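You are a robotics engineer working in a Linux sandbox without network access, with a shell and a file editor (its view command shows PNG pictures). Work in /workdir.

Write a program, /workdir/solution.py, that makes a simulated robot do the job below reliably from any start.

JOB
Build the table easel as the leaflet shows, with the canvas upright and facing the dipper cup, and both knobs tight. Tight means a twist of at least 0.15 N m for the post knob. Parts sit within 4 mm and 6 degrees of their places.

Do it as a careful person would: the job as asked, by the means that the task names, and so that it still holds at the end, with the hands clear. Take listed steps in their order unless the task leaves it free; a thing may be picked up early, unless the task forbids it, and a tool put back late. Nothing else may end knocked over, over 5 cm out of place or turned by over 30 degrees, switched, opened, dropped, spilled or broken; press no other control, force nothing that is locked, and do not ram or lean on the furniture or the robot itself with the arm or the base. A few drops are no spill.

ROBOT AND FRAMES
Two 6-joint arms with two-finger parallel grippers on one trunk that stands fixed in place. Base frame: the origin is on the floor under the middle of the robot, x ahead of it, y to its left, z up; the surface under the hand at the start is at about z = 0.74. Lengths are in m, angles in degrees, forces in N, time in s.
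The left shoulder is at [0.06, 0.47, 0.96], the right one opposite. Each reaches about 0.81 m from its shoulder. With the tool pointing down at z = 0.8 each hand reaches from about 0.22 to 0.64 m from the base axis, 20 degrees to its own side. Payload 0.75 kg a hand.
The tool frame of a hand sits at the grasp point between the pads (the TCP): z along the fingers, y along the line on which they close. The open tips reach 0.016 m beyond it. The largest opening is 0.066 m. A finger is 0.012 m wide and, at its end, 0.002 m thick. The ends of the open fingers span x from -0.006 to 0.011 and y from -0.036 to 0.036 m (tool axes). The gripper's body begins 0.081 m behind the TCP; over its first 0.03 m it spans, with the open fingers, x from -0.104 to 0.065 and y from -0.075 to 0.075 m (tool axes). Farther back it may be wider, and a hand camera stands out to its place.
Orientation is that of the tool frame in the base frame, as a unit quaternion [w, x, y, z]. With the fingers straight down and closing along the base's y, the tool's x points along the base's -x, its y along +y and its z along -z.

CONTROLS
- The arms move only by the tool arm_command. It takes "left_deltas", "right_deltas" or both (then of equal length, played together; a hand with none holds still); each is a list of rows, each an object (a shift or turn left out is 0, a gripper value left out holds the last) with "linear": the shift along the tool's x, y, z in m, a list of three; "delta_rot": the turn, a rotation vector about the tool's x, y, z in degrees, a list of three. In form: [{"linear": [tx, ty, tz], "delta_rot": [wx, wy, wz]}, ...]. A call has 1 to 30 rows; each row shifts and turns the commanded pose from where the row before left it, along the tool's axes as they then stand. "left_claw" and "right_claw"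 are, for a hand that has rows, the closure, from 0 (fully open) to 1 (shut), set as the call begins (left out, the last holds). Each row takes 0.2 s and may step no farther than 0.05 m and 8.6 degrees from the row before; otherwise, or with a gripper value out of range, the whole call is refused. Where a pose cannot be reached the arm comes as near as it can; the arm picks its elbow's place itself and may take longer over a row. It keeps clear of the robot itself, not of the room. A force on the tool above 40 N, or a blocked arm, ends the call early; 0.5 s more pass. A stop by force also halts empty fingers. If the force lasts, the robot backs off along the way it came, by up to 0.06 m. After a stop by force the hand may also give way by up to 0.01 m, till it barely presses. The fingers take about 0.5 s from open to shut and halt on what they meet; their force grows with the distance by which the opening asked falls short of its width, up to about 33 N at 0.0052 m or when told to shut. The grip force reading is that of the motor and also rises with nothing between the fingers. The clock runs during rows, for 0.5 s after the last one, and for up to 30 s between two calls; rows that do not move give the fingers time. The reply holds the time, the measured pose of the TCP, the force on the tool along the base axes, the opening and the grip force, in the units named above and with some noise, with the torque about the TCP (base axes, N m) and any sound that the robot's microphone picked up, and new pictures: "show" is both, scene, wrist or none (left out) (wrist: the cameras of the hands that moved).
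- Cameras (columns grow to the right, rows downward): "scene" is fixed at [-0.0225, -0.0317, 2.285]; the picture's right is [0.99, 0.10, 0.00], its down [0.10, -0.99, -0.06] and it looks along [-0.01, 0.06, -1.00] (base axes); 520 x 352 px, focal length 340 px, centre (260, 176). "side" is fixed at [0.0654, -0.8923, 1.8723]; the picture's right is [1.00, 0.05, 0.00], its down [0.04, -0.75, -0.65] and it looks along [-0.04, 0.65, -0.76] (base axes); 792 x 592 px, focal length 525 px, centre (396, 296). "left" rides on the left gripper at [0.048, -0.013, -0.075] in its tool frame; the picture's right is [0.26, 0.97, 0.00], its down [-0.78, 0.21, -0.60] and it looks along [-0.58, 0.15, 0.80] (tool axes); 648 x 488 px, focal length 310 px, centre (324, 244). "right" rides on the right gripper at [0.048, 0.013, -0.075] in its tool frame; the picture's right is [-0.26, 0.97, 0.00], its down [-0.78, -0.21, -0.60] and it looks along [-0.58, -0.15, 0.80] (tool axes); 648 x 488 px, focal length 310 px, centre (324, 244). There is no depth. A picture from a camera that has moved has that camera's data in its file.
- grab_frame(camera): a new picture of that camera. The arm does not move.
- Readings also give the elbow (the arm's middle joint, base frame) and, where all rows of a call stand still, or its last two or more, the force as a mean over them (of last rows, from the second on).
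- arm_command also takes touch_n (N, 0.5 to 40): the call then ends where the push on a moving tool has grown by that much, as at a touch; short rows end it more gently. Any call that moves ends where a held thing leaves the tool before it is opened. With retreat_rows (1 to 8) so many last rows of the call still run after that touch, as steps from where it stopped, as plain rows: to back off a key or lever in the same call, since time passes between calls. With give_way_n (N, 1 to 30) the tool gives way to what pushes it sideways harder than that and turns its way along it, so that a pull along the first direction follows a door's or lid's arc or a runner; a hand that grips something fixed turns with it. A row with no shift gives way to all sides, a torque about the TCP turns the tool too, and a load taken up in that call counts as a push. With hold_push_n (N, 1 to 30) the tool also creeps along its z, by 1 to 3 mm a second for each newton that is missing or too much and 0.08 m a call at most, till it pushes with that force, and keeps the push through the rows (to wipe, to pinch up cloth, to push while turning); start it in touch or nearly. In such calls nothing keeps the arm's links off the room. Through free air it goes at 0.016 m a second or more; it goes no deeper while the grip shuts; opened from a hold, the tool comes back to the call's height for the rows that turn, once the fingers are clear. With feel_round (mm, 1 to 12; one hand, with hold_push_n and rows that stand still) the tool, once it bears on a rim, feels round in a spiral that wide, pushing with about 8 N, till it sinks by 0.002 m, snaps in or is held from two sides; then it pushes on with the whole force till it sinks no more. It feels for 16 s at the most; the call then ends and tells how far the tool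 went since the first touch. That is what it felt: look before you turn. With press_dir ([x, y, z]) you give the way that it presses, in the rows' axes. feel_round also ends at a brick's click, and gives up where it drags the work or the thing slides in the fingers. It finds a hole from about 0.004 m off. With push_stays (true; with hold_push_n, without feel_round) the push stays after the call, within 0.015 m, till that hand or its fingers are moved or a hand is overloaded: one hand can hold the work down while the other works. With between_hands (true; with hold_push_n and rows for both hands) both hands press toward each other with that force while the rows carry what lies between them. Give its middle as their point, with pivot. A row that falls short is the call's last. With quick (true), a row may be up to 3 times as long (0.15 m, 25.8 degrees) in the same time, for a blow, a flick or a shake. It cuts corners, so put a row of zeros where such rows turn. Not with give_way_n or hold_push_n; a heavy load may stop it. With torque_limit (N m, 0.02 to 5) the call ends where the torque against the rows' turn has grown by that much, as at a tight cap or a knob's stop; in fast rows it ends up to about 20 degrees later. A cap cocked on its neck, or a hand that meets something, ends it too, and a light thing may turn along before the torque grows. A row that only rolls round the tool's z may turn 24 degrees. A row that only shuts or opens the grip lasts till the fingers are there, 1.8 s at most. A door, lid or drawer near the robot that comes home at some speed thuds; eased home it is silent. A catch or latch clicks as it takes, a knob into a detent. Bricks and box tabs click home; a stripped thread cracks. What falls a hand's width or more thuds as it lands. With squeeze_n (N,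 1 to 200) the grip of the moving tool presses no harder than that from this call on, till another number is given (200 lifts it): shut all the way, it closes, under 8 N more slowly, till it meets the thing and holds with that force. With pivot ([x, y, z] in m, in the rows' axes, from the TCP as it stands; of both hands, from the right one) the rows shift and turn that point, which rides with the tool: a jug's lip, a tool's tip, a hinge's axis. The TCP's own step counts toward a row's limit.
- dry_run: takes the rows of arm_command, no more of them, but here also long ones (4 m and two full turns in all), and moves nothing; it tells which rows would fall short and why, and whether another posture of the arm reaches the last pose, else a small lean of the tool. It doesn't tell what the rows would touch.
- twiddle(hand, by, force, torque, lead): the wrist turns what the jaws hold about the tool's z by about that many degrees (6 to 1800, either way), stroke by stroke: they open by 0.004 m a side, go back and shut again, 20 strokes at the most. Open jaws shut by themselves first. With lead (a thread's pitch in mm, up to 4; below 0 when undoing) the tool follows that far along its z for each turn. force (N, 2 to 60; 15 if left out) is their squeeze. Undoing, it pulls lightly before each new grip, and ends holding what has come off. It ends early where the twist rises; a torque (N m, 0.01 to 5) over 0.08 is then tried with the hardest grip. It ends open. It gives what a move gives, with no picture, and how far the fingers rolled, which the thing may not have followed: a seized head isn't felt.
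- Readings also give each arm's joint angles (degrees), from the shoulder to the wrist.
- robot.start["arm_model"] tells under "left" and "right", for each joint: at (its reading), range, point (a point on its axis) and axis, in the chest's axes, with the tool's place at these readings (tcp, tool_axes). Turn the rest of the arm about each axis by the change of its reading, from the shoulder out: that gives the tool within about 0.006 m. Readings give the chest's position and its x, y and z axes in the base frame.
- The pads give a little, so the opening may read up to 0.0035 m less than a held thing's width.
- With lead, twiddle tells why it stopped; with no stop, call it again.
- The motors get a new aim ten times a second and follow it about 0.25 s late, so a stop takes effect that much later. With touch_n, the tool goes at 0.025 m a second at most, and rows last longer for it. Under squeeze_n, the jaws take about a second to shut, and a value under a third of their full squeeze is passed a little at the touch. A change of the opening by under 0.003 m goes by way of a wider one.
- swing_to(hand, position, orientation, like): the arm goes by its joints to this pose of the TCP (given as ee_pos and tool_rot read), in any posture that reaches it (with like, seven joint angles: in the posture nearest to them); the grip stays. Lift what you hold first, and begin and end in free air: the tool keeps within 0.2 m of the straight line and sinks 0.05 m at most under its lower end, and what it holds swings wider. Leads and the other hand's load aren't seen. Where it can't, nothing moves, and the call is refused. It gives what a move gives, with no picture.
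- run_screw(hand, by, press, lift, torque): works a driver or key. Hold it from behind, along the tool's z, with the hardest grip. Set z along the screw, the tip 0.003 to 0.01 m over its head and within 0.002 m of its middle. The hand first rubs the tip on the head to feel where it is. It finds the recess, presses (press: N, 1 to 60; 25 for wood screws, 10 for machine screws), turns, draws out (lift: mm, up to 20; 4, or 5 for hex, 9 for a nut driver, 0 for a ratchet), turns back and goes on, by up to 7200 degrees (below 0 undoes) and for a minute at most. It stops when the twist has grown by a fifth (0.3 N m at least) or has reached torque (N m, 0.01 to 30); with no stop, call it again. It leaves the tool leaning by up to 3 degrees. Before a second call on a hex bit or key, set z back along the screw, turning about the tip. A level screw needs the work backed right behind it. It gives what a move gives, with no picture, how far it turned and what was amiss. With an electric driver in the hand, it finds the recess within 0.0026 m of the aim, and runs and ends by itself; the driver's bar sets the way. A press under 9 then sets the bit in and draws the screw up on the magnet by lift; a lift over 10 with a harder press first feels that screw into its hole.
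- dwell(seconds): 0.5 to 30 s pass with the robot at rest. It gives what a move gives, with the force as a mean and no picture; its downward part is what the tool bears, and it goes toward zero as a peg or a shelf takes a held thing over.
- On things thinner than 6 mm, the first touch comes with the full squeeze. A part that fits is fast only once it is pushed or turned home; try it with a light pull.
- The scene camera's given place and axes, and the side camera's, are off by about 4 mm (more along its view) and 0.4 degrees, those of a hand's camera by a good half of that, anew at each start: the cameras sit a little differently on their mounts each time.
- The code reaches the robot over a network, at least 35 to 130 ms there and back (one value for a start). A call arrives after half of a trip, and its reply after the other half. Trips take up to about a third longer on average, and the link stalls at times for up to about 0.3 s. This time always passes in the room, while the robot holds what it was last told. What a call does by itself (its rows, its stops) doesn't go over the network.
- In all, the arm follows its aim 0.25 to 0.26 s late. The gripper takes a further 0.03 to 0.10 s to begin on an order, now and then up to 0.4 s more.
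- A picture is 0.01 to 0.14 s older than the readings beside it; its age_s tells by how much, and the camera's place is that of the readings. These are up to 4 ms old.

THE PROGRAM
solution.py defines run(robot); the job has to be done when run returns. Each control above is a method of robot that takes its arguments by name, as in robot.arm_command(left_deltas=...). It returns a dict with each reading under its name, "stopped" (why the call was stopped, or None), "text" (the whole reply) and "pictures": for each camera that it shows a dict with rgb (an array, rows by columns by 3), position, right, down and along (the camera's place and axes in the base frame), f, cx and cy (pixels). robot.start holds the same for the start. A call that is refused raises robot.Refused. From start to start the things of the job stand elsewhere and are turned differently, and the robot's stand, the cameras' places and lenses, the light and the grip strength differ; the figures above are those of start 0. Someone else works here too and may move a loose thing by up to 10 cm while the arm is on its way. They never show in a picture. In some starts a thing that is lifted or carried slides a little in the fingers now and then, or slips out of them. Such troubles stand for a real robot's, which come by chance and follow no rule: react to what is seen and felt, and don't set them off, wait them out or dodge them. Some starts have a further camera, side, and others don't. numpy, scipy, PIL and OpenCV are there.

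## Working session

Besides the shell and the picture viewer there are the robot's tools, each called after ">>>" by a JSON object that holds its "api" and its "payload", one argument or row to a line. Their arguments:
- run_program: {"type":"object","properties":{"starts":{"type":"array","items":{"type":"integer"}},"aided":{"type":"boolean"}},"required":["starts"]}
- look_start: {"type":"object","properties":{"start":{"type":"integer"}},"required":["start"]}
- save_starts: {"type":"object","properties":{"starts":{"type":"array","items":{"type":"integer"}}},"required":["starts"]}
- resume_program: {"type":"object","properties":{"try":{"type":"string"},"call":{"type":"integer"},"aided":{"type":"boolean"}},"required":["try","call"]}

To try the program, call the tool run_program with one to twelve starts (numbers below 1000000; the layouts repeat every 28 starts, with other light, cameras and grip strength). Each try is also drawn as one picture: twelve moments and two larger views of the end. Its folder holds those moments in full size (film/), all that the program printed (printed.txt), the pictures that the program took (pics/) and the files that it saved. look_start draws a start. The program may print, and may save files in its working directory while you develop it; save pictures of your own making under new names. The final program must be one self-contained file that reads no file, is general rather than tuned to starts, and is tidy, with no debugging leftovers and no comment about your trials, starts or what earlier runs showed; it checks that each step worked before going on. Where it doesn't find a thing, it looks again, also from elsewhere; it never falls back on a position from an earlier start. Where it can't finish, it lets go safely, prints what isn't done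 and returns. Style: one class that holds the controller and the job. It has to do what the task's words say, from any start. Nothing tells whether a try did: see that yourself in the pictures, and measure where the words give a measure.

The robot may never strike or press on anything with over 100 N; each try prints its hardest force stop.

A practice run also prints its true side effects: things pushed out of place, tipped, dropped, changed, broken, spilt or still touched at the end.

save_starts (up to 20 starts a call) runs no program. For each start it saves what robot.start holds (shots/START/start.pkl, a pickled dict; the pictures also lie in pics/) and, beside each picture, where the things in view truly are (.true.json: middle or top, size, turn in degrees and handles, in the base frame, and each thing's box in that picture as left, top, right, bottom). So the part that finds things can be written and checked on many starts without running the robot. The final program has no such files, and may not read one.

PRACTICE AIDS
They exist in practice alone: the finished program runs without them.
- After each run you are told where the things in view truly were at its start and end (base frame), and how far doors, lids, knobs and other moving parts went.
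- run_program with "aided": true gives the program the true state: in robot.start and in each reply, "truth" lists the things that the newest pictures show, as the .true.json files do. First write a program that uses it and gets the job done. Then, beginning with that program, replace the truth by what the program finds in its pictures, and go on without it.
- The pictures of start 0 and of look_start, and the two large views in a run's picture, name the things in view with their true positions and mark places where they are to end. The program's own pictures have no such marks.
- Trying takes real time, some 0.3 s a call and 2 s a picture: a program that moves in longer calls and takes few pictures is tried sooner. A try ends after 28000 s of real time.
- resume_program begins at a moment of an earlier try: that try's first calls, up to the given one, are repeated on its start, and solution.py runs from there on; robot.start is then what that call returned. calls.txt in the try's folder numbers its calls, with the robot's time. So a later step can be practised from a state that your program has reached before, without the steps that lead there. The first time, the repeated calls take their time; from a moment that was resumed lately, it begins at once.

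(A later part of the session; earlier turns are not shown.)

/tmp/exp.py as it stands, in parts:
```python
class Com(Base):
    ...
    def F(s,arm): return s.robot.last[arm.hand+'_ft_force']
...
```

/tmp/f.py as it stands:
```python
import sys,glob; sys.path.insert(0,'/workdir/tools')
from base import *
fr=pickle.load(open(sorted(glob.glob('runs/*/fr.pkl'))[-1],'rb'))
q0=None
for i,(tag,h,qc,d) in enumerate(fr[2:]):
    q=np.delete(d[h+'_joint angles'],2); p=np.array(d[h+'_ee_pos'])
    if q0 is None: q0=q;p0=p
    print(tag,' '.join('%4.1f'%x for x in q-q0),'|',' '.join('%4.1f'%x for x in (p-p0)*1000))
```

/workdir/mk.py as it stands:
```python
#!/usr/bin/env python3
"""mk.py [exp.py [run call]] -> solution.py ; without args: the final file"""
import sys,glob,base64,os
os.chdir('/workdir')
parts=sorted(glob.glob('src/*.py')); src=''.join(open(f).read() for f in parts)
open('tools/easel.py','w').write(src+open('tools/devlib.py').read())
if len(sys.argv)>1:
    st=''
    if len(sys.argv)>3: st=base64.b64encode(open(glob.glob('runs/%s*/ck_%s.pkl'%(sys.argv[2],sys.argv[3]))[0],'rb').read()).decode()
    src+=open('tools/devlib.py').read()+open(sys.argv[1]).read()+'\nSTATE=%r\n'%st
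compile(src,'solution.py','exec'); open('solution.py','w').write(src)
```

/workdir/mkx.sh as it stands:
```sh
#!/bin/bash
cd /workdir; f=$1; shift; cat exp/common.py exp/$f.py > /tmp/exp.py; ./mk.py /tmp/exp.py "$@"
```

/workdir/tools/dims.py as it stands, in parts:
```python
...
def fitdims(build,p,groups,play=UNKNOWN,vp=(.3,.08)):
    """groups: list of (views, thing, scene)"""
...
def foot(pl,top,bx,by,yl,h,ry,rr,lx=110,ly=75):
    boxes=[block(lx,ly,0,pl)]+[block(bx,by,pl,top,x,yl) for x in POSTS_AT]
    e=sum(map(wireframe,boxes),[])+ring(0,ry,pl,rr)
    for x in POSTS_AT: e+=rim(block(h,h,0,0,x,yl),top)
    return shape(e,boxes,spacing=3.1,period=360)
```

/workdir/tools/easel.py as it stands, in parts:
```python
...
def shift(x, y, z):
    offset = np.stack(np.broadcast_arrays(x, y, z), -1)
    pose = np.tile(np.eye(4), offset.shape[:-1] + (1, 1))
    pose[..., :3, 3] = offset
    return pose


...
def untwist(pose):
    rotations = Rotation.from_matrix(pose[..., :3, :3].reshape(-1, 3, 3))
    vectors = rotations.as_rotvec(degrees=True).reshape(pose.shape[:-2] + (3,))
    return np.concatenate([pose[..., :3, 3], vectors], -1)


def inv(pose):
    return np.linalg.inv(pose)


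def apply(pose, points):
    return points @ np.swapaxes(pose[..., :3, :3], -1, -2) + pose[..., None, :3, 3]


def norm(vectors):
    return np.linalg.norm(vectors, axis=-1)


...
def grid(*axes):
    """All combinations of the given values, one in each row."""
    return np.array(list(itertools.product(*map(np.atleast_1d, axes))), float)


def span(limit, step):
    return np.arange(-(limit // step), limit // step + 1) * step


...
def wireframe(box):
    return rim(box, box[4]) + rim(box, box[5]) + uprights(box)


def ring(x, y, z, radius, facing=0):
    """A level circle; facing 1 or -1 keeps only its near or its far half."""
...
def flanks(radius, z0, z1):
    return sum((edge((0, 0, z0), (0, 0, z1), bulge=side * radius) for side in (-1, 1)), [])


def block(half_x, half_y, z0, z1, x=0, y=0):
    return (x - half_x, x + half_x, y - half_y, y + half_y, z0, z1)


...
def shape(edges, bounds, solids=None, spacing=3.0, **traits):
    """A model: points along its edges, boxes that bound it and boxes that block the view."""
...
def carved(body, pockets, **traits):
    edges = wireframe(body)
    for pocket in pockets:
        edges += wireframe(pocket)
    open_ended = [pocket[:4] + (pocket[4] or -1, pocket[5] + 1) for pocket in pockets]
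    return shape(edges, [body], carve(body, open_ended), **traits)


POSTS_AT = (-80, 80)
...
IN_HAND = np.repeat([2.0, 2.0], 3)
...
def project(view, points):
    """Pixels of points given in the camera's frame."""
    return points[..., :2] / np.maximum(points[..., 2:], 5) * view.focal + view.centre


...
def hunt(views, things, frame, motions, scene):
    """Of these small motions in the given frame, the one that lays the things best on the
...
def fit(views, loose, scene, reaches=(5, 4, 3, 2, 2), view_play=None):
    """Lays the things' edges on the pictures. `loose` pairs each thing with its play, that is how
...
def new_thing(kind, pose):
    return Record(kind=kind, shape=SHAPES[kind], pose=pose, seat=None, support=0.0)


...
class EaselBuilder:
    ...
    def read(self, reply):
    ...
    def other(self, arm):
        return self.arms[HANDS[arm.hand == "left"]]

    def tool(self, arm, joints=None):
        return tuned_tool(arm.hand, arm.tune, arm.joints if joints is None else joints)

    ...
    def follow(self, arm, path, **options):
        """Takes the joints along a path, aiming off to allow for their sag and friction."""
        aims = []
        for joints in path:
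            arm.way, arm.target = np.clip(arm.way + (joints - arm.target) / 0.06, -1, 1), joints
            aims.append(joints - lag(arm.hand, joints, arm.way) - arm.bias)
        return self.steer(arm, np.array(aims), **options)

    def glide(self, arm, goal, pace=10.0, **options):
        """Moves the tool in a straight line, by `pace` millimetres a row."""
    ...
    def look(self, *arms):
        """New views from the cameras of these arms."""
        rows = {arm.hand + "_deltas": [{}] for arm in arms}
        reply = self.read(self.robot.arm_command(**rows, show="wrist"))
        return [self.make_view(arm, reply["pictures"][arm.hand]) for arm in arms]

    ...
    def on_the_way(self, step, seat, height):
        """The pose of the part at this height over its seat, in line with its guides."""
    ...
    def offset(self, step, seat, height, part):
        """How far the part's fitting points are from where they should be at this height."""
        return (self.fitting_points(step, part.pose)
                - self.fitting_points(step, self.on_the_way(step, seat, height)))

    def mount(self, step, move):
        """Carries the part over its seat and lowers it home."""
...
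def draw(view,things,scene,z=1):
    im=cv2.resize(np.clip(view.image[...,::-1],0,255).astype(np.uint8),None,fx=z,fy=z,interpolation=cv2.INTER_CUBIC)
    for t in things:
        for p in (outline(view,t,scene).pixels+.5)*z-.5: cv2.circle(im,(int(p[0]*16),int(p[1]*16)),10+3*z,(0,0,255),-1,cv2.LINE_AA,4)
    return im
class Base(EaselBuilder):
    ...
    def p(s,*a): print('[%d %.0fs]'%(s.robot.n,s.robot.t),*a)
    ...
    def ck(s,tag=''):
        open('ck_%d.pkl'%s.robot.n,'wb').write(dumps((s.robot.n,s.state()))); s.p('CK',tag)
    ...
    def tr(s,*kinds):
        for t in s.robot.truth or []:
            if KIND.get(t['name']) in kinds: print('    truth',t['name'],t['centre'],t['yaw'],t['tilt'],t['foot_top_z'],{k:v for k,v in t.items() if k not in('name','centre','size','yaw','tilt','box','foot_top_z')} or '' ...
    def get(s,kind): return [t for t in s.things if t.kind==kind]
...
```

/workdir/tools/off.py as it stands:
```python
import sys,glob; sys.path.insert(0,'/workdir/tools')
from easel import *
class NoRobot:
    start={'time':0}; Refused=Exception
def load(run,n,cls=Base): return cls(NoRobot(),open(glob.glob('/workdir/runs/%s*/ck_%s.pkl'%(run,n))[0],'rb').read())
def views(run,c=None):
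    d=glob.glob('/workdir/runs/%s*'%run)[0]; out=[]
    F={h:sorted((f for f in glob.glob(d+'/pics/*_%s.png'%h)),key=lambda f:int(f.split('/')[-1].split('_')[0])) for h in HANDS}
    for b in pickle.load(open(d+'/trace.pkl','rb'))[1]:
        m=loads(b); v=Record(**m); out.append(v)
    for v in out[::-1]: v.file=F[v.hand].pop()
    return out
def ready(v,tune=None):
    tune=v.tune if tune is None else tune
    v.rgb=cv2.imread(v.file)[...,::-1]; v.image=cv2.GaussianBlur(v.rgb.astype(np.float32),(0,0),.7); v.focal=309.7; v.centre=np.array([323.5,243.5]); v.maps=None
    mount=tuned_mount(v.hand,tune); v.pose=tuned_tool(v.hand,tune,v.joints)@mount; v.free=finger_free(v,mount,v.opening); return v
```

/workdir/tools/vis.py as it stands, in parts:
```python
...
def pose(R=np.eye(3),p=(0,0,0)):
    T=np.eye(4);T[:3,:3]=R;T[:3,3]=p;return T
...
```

View /workdir/view/a.png

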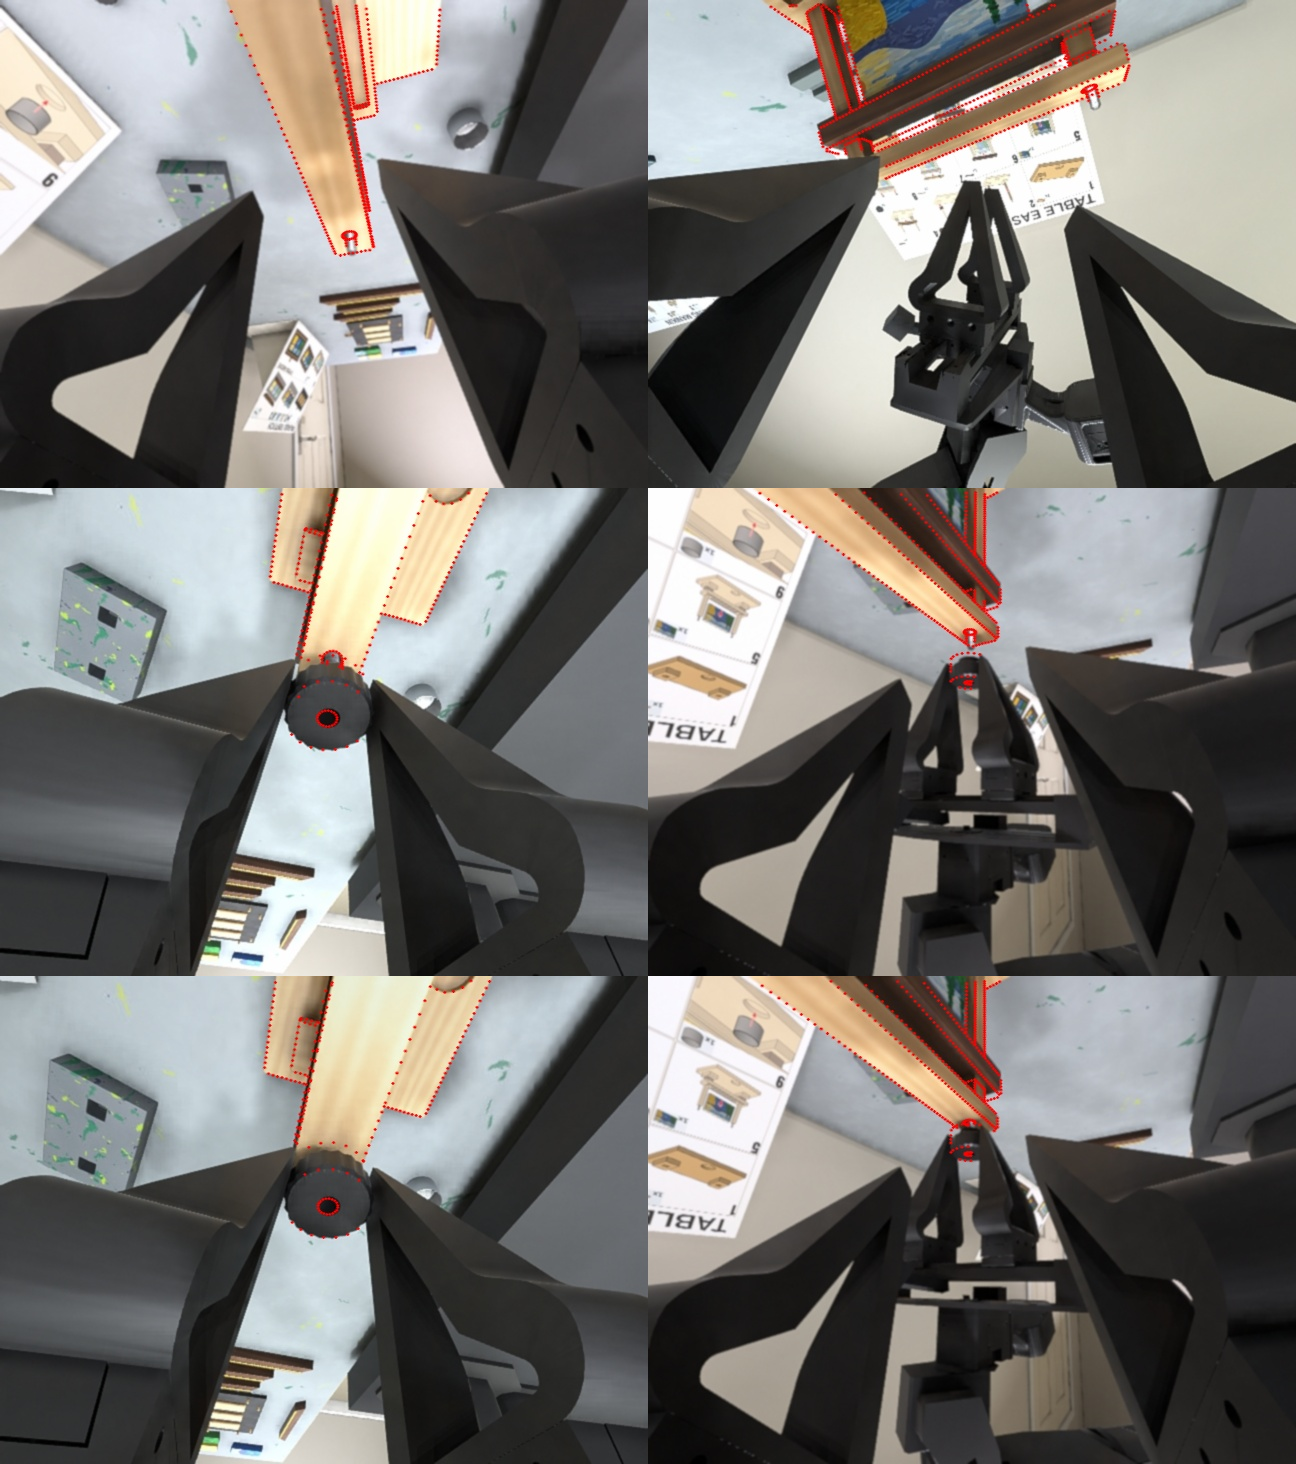

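```bash
cd /workdir
cat > exp/e7.py <<'E'
class Dev(Com):
    def tw(s,arm,**k):
        r=s.read(s.robot.twiddle(hand=arm.hand,**k)); t=r['text']; s.p('TW',k,'|',r['stopped'],'|',[l for l in t.split('\n') if not l.startswith(('left','right','chest','time'))],s.tool(arm)[:3,3],arm.joints,arm.opening,r[arm.hand+'_wrist_torque'],[k for k in r if not k.startswith(('left','right'))]); 
        return r
    def main(s):
        m=s.m; arm=m.arm; step=s.steps[8]; seat=inv(s.foot.pose)@m.goal
        for h in (6,4,2):
            s.glide(arm,s.on_the_way(step,seat,h)@inv(arm.hold),2); s.p('h',h,s.offset(step,seat,h,m.thing).ravel().round(1),s.F(arm))
        s.look(s.other(arm)); s.tr('knob'); arm.load=None
        for i in range(4):
            s.tw(arm,by=360,lead=1.5,torque=.07); s.look(s.other(arm)); s.tr('knob','foot')
E
./mkx.sh e7 025 458
```

```text
(no output)
```

>>> {"api": "resume_program", "payload": {
  "try": "025_start2",
  "call": 458,
  "aided": true
}}

```text
start 2: the program ran to its end; ended at 884 s after 12 calls; force stops 0; side effects: none; picture: runs/026_start2/film.png
truly, at the start (base frame, m): easel foot middle [0.369, 0.048, 0.759], turned -103.0 degrees; easel post middle [0.58, 0.251, 0.851], turned -107.0 degrees; square collar middle [0.46, 0.269, 0.753], turned -157.0 degrees; easel post middle [0.559, 0.184, 0.851], turned -107.0 degrees; square collar middle [0.376, 0.229, 0.753], turned -143.0 degrees; grooved ledge middle [0.377, 0.399, 0.748], turned 48.0 degrees; landscape canvas middle [0.519, -0.185, 0.791], turned -92.0 degrees; clamp bar middle [0.473, -0.321, 0.748], turned 163.0 degrees; head rail middle [0.286, -0.153, 0.746], turned -171.0 degrees; dipper cup middle [0.224, 0.194, 0.754], turned 30.0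 degrees; post knob middle [0.526, -0.069, 0.748], turned 117.0 degrees; post knob middle [0.515, -0.015, 0.748], turned -76.0 degrees; post holder middle [0.57, 0.217, 0.753], turned -107.0 degrees; canvas rest middle [0.519, -0.185, 0.748], turned -92.0 degrees
truly, at the end (base frame, m): easel foot middle [0.342, 0.001, 0.759], turned -89.0 degrees; easel post middle [0.364, 0.079, 0.855], turned -179.0 degrees; square collar middle [0.366, -0.079, 0.791], turned -90.0 degrees; easel post middle [0.366, -0.081, 0.855], turned -179.0 degrees; grooved ledge middle [0.355, 0.0, 0.812], turned -89.0 degrees; landscape canvas middle [0.365, -0.001, 0.86], turned -89.0 degrees; clamp bar middle [0.365, -0.002, 0.909], turned -90.0 degrees; head rail middle [0.366, -0.003, 0.942], turned 91.0 degrees; dipper cup middle [0.224, 0.194, 0.754], turned 30.0 degrees; post knob middle [0.526, -0.069, 0.748], turned 117.0 degrees; post knob middle [0.467, 0.077, 0.748], turned -33.0 degrees; post holder middle [0.569, 0.218, 0.753], turned -107.0 degrees; canvas rest middle [0.519, -0.185, 0.748], turned -92.0 degrees; leaflet middle [0.704, -0.105, 0.873], turned -87.0 degrees
 
    truth post knob [0.364, 0.077, 0.964] -77.0 40 [0.948, 0.979] 
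   STOPPED 463 twiddle the grip shut on nothing
[463 750s] TW {'by': 360, 'lead': 1.5, 'torque': 0.07} | the grip shut on nothing | ['heard: thud', 'fingers rolled: 300.0', 'strokes: 2', 'stopped: the grip shut on nothing'] [369.46  77.47 968.62] [ 53.73  32.65  60.35  -4.33  91.87 -84.82] 4.6 [-0.01, -0.07, 0.01] ['stopped', 'text', 'time', 'chest position', 'chest axes', 'heard', 'fingers rolled', 'strokes', 'truth', 'pictures']
    truth easel foot [0.342, 0.001, 0.759] -89.0 0 [0.74, 0.778] 
    truth post knob [0.526, -0.069, 0.748] 117.0 0 [0.74, 0.756] 
    truth post knob [0.467, 0.077, 0.748] -33.0 0 [0.74, 0.756] 
[465 816s] TW {'by': 360, 'lead': 1.5, 'torque': 0.07} | None | ['fingers rolled: 250.0', 'strokes: 6'] [369.25  75.62 972.9 ] [  54.03   33.37   58.35   -4.71   93.63 -159.1 ] 51.3 [-0.05, -0.08, -0.01] ['stopped', 'text', 'time', 'chest position', 'chest axes', 'fingers rolled', 'strokes', 'truth', 'pictures']
    truth easel foot [0.342, 0.001, 0.759] -89.0 0 [0.74, 0.778] 
    truth post knob [0.526, -0.069, 0.748] 117.0 0 [0.74, 0.756] 
    truth post knob [0.467, 0.077, 0.748] -33.0 0 [0.74, 0.756] 
   STOPPED 467 twiddle the grip shut on nothing
[467 880s] TW {'by': 360, 'lead': 1.5, 'torque': 0.07} | the grip shut on nothing | ['fingers rolled: 83.0', 'strokes: 3', 'stopped: the grip shut on nothing'] [371.68  75.1  977.07] [  53.83   34.03   56.42   -4.67   95.09 -141.45] 0.1 [0.03, 0.11, 0.01] ['stopped', 'text', 'time', 'chest position', 'chest axes', 'fingers rolled', 'strokes', 'truth', 'pictures']
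    truth easel foot [0.342, 0.001, 0.759] -89.0 0 [0.74, 0.778] 
    truth post knob [0.526, -0.069, 0.748] 117.0 0 [0.74, 0.756] 
    truth post knob [0.467, 0.077, 0.748] -33.0 0 [0.74, 0.756] 
   STOPPED 469 twiddle the jaws are shut, and hold nothing
[469 883s] TW {'by': 360, 'lead': 1.5, 'torque': 0.07} | the jaws are shut, and hold nothing | ['fingers rolled: 0.0', 'strokes: 0', 'stopped: the jaws are shut, and hold nothing'] [371.68  75.   976.97] [  53.84   34.05   56.4    -4.67   95.09 -141.44] 0.1 [0.03, 0.1, 0.01] ['stopped', 'text', 'time', 'chest position', 'chest axes', 'fingers rolled', 'strokes', 'truth', 'pictures']
    truth easel foot [0.342, 0.001, 0.759] -89.0 0 [0.74, 0.778] 
    truth post knob [0.526, -0.069, 0.748] 117.0 0 [0.74, 0.756] 
    truth post knob [0.467, 0.077, 0.748] -33.0 0 [0.74, 0.756] 
[470 884s] CK end
real 235 s cpu 2
```

```bash
cd /workdir && head -8 runs/026_start2/printed.txt; ls runs/026_start2/pics; python3 -c "
import cv2,numpy as np,glob
f=sorted(glob.glob('runs/026_start2/pics/*right.png')); print(f)
z=lambda i,k:cv2.resize(i,None,fx=k,fy=k,interpolation=cv2.INTER_CUBIC)
g=sorted(glob.glob('runs/025_start2/pics/*right.png'))[-3:]
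T=[z(cv2.imread(x)[110:230,260:380],4) for x in g+f[-5:-2]]
cv2.imwrite('view/a.png',np.vstack([np.hstack(T[:3]),np.hstack(T[3:])]))"
```

```text
[459 724s] h 6 [ 1.5 -0.1  4.2  1.5 -0.1  4.2] [-3.5, 4.6, 1.6]
[460 725s] h 4 [ 2.1 -1.1  3.5  2.1 -1.1  3.5] [2.3, -4.4, 9.6]
[461 726s] h 2 [ 1.4 -0.8  3.   1.4 -0.8  3. ] [2.8, -3.5, 8.8]
    truth post knob [0.526, -0.069, 0.748] 117.0 0 [0.74, 0.756] 
    truth post knob [0.364, 0.077, 0.964] -77.0 40 [0.948, 0.979] 
   STOPPED 463 twiddle the grip shut on nothing
[463 750s] TW {'by': 360, 'lead': 1.5, 'torque': 0.07} | the grip shut on nothing | ['heard: thud', 'fingers rolled: 300.0', 'strokes: 2', 'stopped: the grip shut on nothing'] [369.46  77.47 968.62] [ 53.73  32.65  60.35  -4.33  91.87 -84.82] 4.6 [-0.01, -0.07, 0.01] ['stopped', 'text', 'time', 'chest position', 'chest axes', 'heard', 'fingers rolled', 'strokes', 'truth', 'pictures']
    truth easel foot [0.342, 0.001, 0.759] -89.0 0 [0.74, 0.778] 
521_left.json
521_left.png
521_right.json
521_right.png
525_right.json
525_right.png
528_right.json
528_right.png
531_right.json
531_right.png
534_right.json
534_right.png
536_right.json
536_right.png
['runs/026_start2/pics/521_right.png', 'runs/026_start2/pics/525_right.png', 'runs/026_start2/pics/528_right.png', 'runs/026_start2/pics/531_right.png', 'runs/026_start2/pics/534_right.png', 'runs/026_start2/pics/536_right.png']
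```

View /workdir/view/a.png

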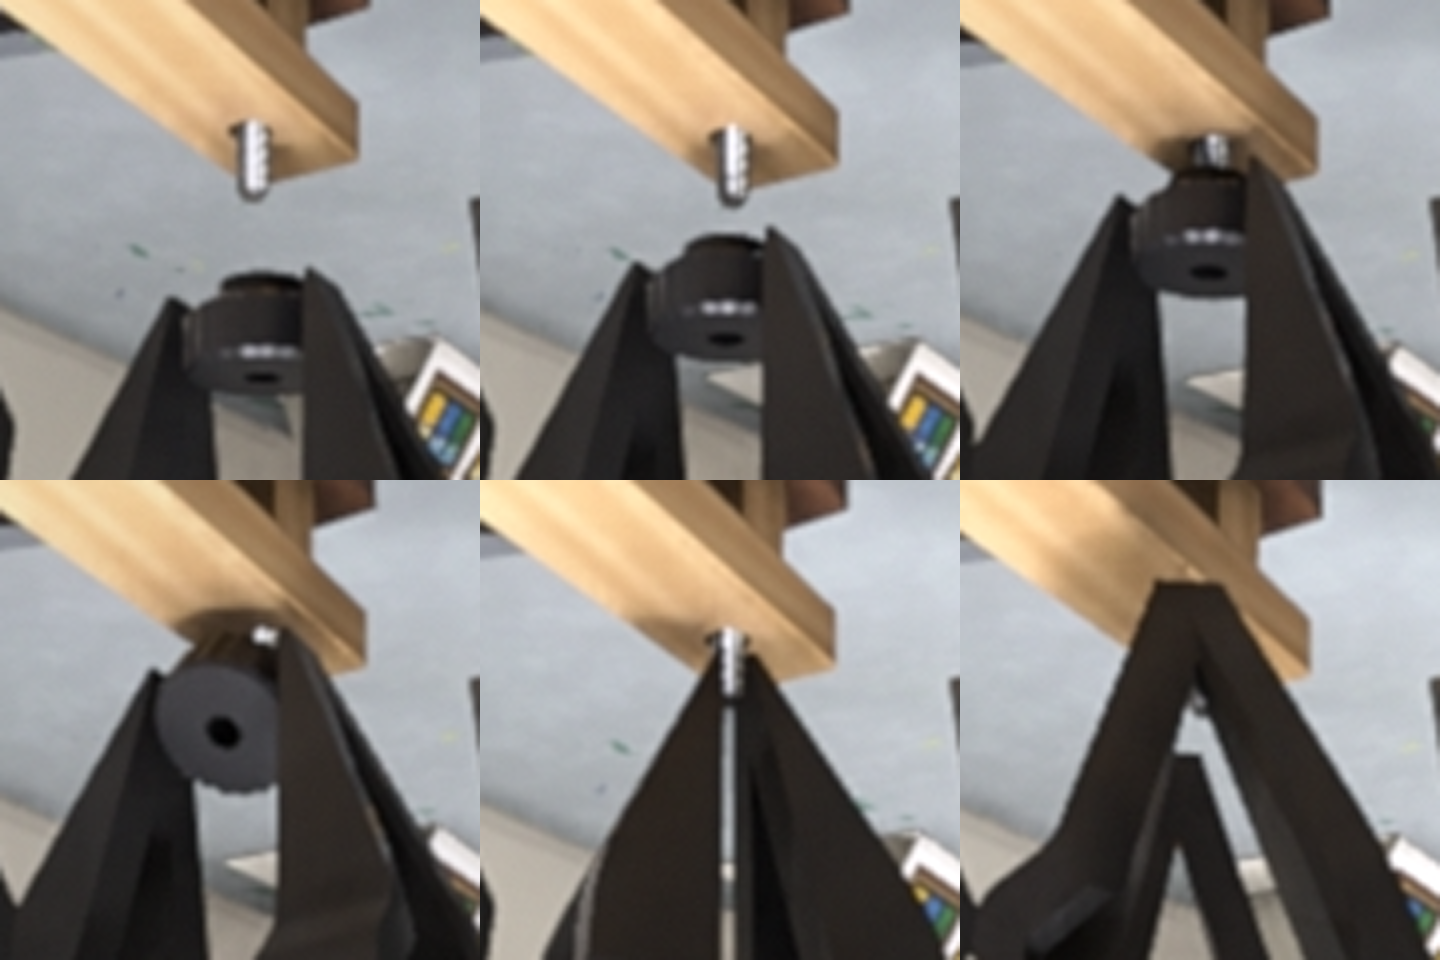

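```bash
cd /workdir && cat > exp/e7.py <<'E'
class Dev(Com):
    def tw(s,arm,**k):
        r=s.read(s.robot.twiddle(hand=arm.hand,**k)); t=r['text']; s.p('TW',k,'|',[l for l in t.split('\n') if not l.startswith(('left','right','chest','time'))],s.tool(arm)[:3,3],arm.joints,arm.opening,r[arm.hand+'_wrist_torque']); 
        return r
    def main(s):
        m=s.m; arm=m.arm; step=s.steps[8]; print(untwist(inv(s.foot.pose)@m.goal)); seat=step.seat; o=s.other(arm)
        at=lambda h:s.on_the_way(step,seat,h)@inv(arm.hold)
        print(untwist(inv(s.tool(arm,arm.target))@at(8)),arm.joints)
        for h in (7,6,5):
            s.glide(arm,at(h),1); s.look(o); s.p('h',h,s.offset(step,seat,h,m.thing).ravel().round(1),s.F(arm),s.robot.last.get('heard')); s.tr('knob')
        s.ck('touch')
        for k in range(4):
            q=arm.target+np.linspace(0,1,7)[1:,None]*(0,0,0,0,0,-45*1)
            s.follow(arm,q); s.look(o); s.p('turn',arm.joints[5],s.offset(step,seat,h,m.thing).ravel().round(1),s.F(arm),s.robot.last['left_wrist_torque'],s.robot.last.get('heard')); s.tr('knob')
E
./mkx.sh e7 025 458
```

```text
(no output)
```

>>> {"api": "resume_program", "payload": {
  "try": "025_start2",
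  "call": 458,
  "aided": true
}}

```text
start 2: the program ran to its end; ended at 739 s after 14 calls; force stops 0; side effects: ea nut1 is still touched; picture: runs/027_start2/film.png
truly, at the start (base frame, m): easel foot middle [0.369, 0.048, 0.759], turned -103.0 degrees; easel post middle [0.58, 0.251, 0.851], turned -107.0 degrees; square collar middle [0.46, 0.269, 0.753], turned -157.0 degrees; easel post middle [0.559, 0.184, 0.851], turned -107.0 degrees; square collar middle [0.376, 0.229, 0.753], turned -143.0 degrees; grooved ledge middle [0.377, 0.399, 0.748], turned 48.0 degrees; landscape canvas middle [0.519, -0.185, 0.791], turned -92.0 degrees; clamp bar middle [0.473, -0.321, 0.748], turned 163.0 degrees; head rail middle [0.286, -0.153, 0.746], turned -171.0 degrees; dipper cup middle [0.224, 0.194, 0.754], turned 30.0 degrees; post knob middle [0.526, -0.069, 0.748], turned 117.0 degrees; post knob middle [0.515, -0.015, 0.748], turned -76.0 degrees; post holder middle [0.57, 0.217, 0.753], turned -107.0 degrees; canvas rest middle [0.519, -0.185, 0.748], turned -92.0 degrees
truly, at the end (base frame, m): easel foot middle [0.342, 0.001, 0.759], turned -89.0 degrees; easel post middle [0.364, 0.081, 0.855], turned 180.0 degrees; square collar middle [0.366, -0.079, 0.791], turned -89.0 degrees; easel post middle [0.366, -0.079, 0.855], turned -179.0 degrees; grooved ledge middle [0.355, 0.001, 0.812], turned -89.0 degrees; landscape canvas middle [0.365, 0.001, 0.86], turned -89.0 degrees; clamp bar middle [0.366, 0.001, 0.909], turned -89.0 degrees; head rail middle [0.367, 0.002, 0.942], turned 90.0 degrees; dipper cup middle [0.224, 0.194, 0.754], turned 30.0 degrees; post knob middle [0.526, -0.069, 0.748], turned 117.0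 degrees; post knob middle [0.366, 0.082, 0.962], turned 102.0 degrees; post holder middle [0.569, 0.218, 0.753], turned -107.0 degrees; canvas rest middle [0.519, -0.185, 0.748], turned -92.0 degrees; leaflet middle [0.704, -0.105, 0.873], turned -87.0 degrees
[-77.85  21.49 209.49   0.37   0.06  -0.29]
[-2.34 -0.5   0.18 -0.26 -0.66 -0.11] [ 52.81  31.35  60.59  -2.6   91.48 144.84]
[460 725s] h 7 [ 1.1 -1.3  4.5  1.1 -1.3  4.5] [-4.0, 4.2, 3.3] None
    truth post knob [0.526, -0.069, 0.748] 117.0 0 [0.74, 0.756] 
    truth post knob [0.365, 0.079, 0.967] -85.0 4 [0.958, 0.977] 
[462 727s] h 6 [ 1.7 -1.7  5.2  1.7 -1.7  5.2] [1.5, -1.8, 10.9] None
    truth post knob [0.526, -0.069, 0.748] 117.0 0 [0.74, 0.756] 
    truth post knob [0.366, 0.079, 0.967] -85.0 5 [0.958, 0.976] 
[464 728s] h 5 [ 2.5 -1.4  4.8  2.5 -1.4  4.8] [0.9, -2.2, 10.2] None
    truth post knob [0.526, -0.069, 0.748] 117.0 0 [0.74, 0.756] 
    truth post knob [0.366, 0.079, 0.966] -84.0 14 [0.955, 0.978] 
[464 728s] CK touch
[466 731s] turn 99.6546961261702 [1.8 1.1 0.1 1.8 1.1 0.1] [-0.9, 1.6, 4.0] [-0.07, -0.03, 0.0] None
    truth post knob [0.526, -0.069, 0.748] 117.0 0 [0.74, 0.756] 
    truth post knob [0.365, 0.081, 0.962] -126.0 1 [0.954, 0.97] 
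[468 734s] turn 54.798235463682765 [ 2.4  0.7 -0.4  2.4  0.7 -0.4] [-1.0, 1.4, 3.4] [-0.2, -0.06, 0.06] None
    truth post knob [0.526, -0.069, 0.748] 117.0 0 [0.74, 0.756] 
    truth post knob [0.365, 0.081, 0.962] -169.0 1 [0.954, 0.97] 
[470 736s] turn 9.924735873293363 [ 2.3  0.1 -0.9  2.3  0.1 -0.9] [-2.0, 1.4, 2.4] [-0.21, -0.06, 0.04] None
    truth post knob [0.526, -0.069, 0.748] 117.0 0 [0.74, 0.756] 
    truth post knob [0.365, 0.081, 0.962] 146.0 0 [0.954, 0.97] 
[472 739s] turn -35.39707878639763 [ 3.1 -0.1 -1.5  3.1 -0.1 -1.5] [-0.5, -0.3, 4.7] [-0.01, -0.09, 0.02] None
    truth post knob [0.526, -0.069, 0.748] 117.0 0 [0.74, 0.756] 
    truth post knob [0.366, 0.082, 0.962] 102.0 1 [0.953, 0.97] 
[472 739s] CK end
real 47 s cpu 2
```

```bash
cd /workdir && python3 - <<'E'
s=open('exp/e7.py').read(); i=s.index("        print(untwist(inv(s.tool")
s=s[:i]+'''        s.glide(arm,shift(0,0,-1.5)@s.tool(arm),1); arm.load=None
        for i in range(4):
            r=s.tw(arm,by=720,lead=1.5,torque=.25); s.look(s.other(arm)); s.tr('knob','foot','rail')
            if r['stopped']: break
'''
open('exp/e7.py','w').write(s)
E
./mkx.sh e7 027 472
```

```text
(no output)
```

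>>> {"api": "resume_program", "payload": {
  "try": "027_start2",
  "call": 472,
  "aided": true
}}

```text
start 2: the program ran to its end; ended at 1006 s after 9 calls; force stops 0; side effects: ea nut1 is still touched; picture: runs/028_start2/film.png
truly, at the start (base frame, m): easel foot middle [0.369, 0.048, 0.759], turned -103.0 degrees; easel post middle [0.58, 0.251, 0.851], turned -107.0 degrees; square collar middle [0.46, 0.269, 0.753], turned -157.0 degrees; easel post middle [0.559, 0.184, 0.851], turned -107.0 degrees; square collar middle [0.376, 0.229, 0.753], turned -143.0 degrees; grooved ledge middle [0.377, 0.399, 0.748], turned 48.0 degrees; landscape canvas middle [0.519, -0.185, 0.791], turned -92.0 degrees; clamp bar middle [0.473, -0.321, 0.748], turned 163.0 degrees; head rail middle [0.286, -0.153, 0.746], turned -171.0 degrees; dipper cup middle [0.224, 0.194, 0.754], turned 30.0 degrees; post knob middle [0.526, -0.069, 0.748], turned 117.0 degrees; post knob middle [0.515, -0.015, 0.748], turned -76.0 degrees; post holder middle [0.57, 0.217, 0.753], turned -107.0 degrees; canvas rest middle [0.519, -0.185, 0.748], turned -92.0 degrees
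truly, at the end (base frame, m): easel foot middle [0.35, -0.004, 0.759], turned -93.0 degrees; easel post middle [0.378, 0.073, 0.855], turned 177.0 degrees; square collar middle [0.369, -0.085, 0.791], turned -93.0 degrees; easel post middle [0.369, -0.086, 0.855], turned 177.0 degrees; grooved ledge middle [0.363, -0.006, 0.812], turned -93.0 degrees; landscape canvas middle [0.374, -0.007, 0.86], turned -93.0 degrees; clamp bar middle [0.375, -0.008, 0.909], turned -93.0 degrees; head rail middle [0.376, -0.009, 0.942], turned 86.0 degrees; dipper cup middle [0.224, 0.194, 0.754], turned 30.0 degrees; post knob middle [0.526, -0.069, 0.748], turned 117.0 degrees; post knob middle [0.381, 0.07, 0.959], turned -66.0 degrees; post holder middle [0.569, 0.218, 0.753], turned -107.0 degrees; canvas rest middle [0.519, -0.185, 0.748], turned -92.0 degrees; leaflet middle [0.704, -0.105, 0.873], turned -87.0 degrees
[-77.85  21.49 209.49   0.37   0.06  -0.29]
[474 805s] TW {'by': 720, 'lead': 1.5, 'torque': 0.25} | ['fingers rolled: 170.0', 'strokes: 5'] [372.25  83.21 981.05] [  52.61   32.74   57.8    -3.12   95.26 -154.29] 65.3 [-0.03, 0.04, 0.01]
    truth easel foot [0.342, 0.001, 0.759] -89.0 0 [0.74, 0.778] 
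    truth head rail [0.366, 0.001, 0.942] 91.0 0 [0.936, 0.948] 
    truth post knob [0.526, -0.069, 0.748] 117.0 0 [0.74, 0.756] 
    truth post knob [0.365, 0.081, 0.961] -61.0 0 [0.953, 0.969] 
[476 872s] TW {'by': 720, 'lead': 1.5, 'torque': 0.25} | ['fingers rolled: 360.0', 'strokes: 5'] [370.82  79.58 974.31] [  53.01   32.02   60.26   -3.17   92.12 -151.5 ] 66.10000000000001 [-0.04, -0.03, 0.04]
    truth easel foot [0.342, 0.001, 0.759] -89.0 0 [0.74, 0.778] 
    truth head rail [0.366, -0.002, 0.942] 90.0 0 [0.936, 0.948] 
    truth post knob [0.526, -0.069, 0.748] 117.0 0 [0.74, 0.756] 
    truth post knob [0.365, 0.078, 0.96] -63.0 1 [0.952, 0.968] 
[478 934s] TW {'by': 720, 'lead': 1.5, 'torque': 0.25} | ['fingers rolled: 180.0', 'strokes: 3'] [370.22  80.35 977.36] [  52.99   33.16   57.79   -3.13   95.03 -150.01] 66.10000000000001 [0.01, 0.08, -0.02]
    truth easel foot [0.342, 0.001, 0.759] -89.0 0 [0.74, 0.778] 
    truth head rail [0.365, -0.001, 0.942] 91.0 0 [0.936, 0.948] 
    truth post knob [0.526, -0.069, 0.748] 117.0 0 [0.74, 0.756] 
    truth post knob [0.364, 0.079, 0.96] 118.0 1 [0.951, 0.968] 
   STOPPED 480 twiddle the grip shut on nothing
[480 1006s] TW {'by': 720, 'lead': 1.5, 'torque': 0.25} | ['fingers rolled: 85.0', 'strokes: 2', 'stopped: the grip shut on nothing'] [367.16  83.44 960.81] [52.97 32.64 61.86 -2.94 91.93 28.16] 0.1 [0.05, 0.09, 0.02]
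    truth easel foot [0.35, -0.004, 0.759] -93.0 0 [0.74, 0.778] 
    truth head rail [0.376, -0.009, 0.942] 86.0 1 [0.936, 0.949] 
    truth post knob [0.526, -0.069, 0.748] 117.0 0 [0.74, 0.756] 
    truth post knob [0.381, 0.07, 0.959] -66.0 2 [0.951, 0.968] 
[481 1006s] CK end
real 309 s cpu 2
```

```bash
cd /workdir
cat > /tmp/c7.py <<'E'
from dims import *
def knob(R,z0,H,rb,bore):
    e=ring(0,0,H,R)+ring(0,0,z0,R,1)+flanks(R,z0,H)+ring(0,0,H,bore)+ring(0,0,0,rb,1)+flanks(rb,0,z0)
    return shape(e,[block(13,13,0,16)],[block(12*a,12*b,5.2,15.8) for a,b in((.96,.26),(.7,.7),(.26,.96))]+[block(5,5,0,5)],period=15,spacing=3.3)
def clamp(hx,hy,H,hh):
    return carved(block(hx,hy,0,H),[block(hh,hh,0,H,x) for x in POSTS_AT],period=180,spacing=3.07)
def rail(hx,hy,H,r):
    b=block(hx,hy,0,H); return shape(wireframe(b)+ring(-80,0,H,r)+ring(80,0,H,r),[b],period=180,spacing=3.07)
V=views('025'); ims=[]
for kind,ns,build,p in(('knob',(422,435,438,449,452,458),knob,dict(R=13,z0=5,H=16,rb=8,bore=3)),('clamp',(334,352,355,369),clamp,dict(hx=100,hy=14,H=16,hh=7.7)),('rail',(383,398,401,410),rail,dict(hx=100,hy=12,H=12,r=4))):
  G=[]
  for n in ns:
    vs=[ready(v) for v in V if v.n==n]; T=[new_thing(k,q) for k,q in vs[0].things]; t=min((t for t in T if t.kind==kind),key=lambda t:norm(t.pose[:3,3]-vs[0].pose[:3,3])); t.shape=build(**p); t0=t.pose
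    for v in vs:
        t=Record(**vars(t)); t.pose=t0; sc=[x for x in T if norm(x.pose[:3,3]-t0[:3,3])>0]
        t.pose=hunt([v],[t],v.pose,grid(span(6,.5),span(6,.5),0,0,0,0),sc)@t.pose; fit([v],[(t,IN_HAND)],sc); G.append(([v],t,sc))
  fitdims(build,p,G,np.repeat([1.5,1.],3))
  for (v,),t,sc in G[:8 if kind=='knob' else 4]:
    c=project(v,apply(inv(v.pose)@t.pose,np.array([[0,0,8.]])))[0].astype(int); w=60 if kind=='knob' else 160; c=np.clip(c,w,np.array([648,488])-w); z=3
    ims.append(cv2.resize(draw(v,[t],sc,z)[(c[1]-w)*z:(c[1]+w)*z,(c[0]-w)*z:(c[0]+w)*z],(360,360),interpolation=cv2.INTER_AREA))
cv2.imwrite('view/a.png',np.vstack([np.hstack(ims[i:i+4]) for i in range(0,len(ims)-3,4)]))
E
./py /tmp/c7.py
```

```text
Traceback (most recent call last):
  File "/tmp/c7.py", line 17, in <module>
    fitdims(build,p,G,np.repeat([1.5,1.],3))
    ~~~~~~~^^^^^^^^^^^^^^^^^^^^^^^^^^^^^^^^^
  File "/workdir/tools/dims.py", line 12, in fitdims
    t.shape=sh; fit(V,[(t,play)],scene,(reach,2),vp); sup.append(t.support)
                ~~~^^^^^^^^^^^^^^^^^^^^^^^^^^^^^^^^^
  File "/workdir/tools/easel.py", line 499, in fit
    play = np.concatenate([play for _, play in loose] + list(view_play or [STEADY] * len(views)))
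ValueError: all the input arrays must have same number of dimensions, but the array at index 0 has 1 dimension(s) and the array at index 1 has 0 dimension(s)
```

View /workdir/view/a.png

```text
The path /workdir/view/a.png does not exist. Please provide a valid path.
```

```bash
cd /workdir && sed -i 's/(reach,2),vp);/(reach,2));/' tools/dims.py && ./py /tmp/c7.py
```

```text
{'R': '12.73(0.09)', 'z0': '4.60(0.42)', 'H': '15.86(0.37)', 'rb': '8.01(0.64)', 'bore': '3.44(0.04)'} [0.95 0.94 0.95 0.89 0.88 0.9  0.85 0.88 0.87]
{'hx': '100.38(0.29)', 'hy': '13.91(0.12)', 'H': '15.79(0.18)', 'hh': '7.42(0.10)'} [0.83 0.9  0.91 0.81 0.88 0.66 0.9 ]
{'hx': '99.96(0.24)', 'hy': '12.11(0.10)', 'H': '11.08(0.18)', 'r': '3.56(0.09)'} [0.95 0.93 0.74 0.84 0.85 0.74 0.71]
```

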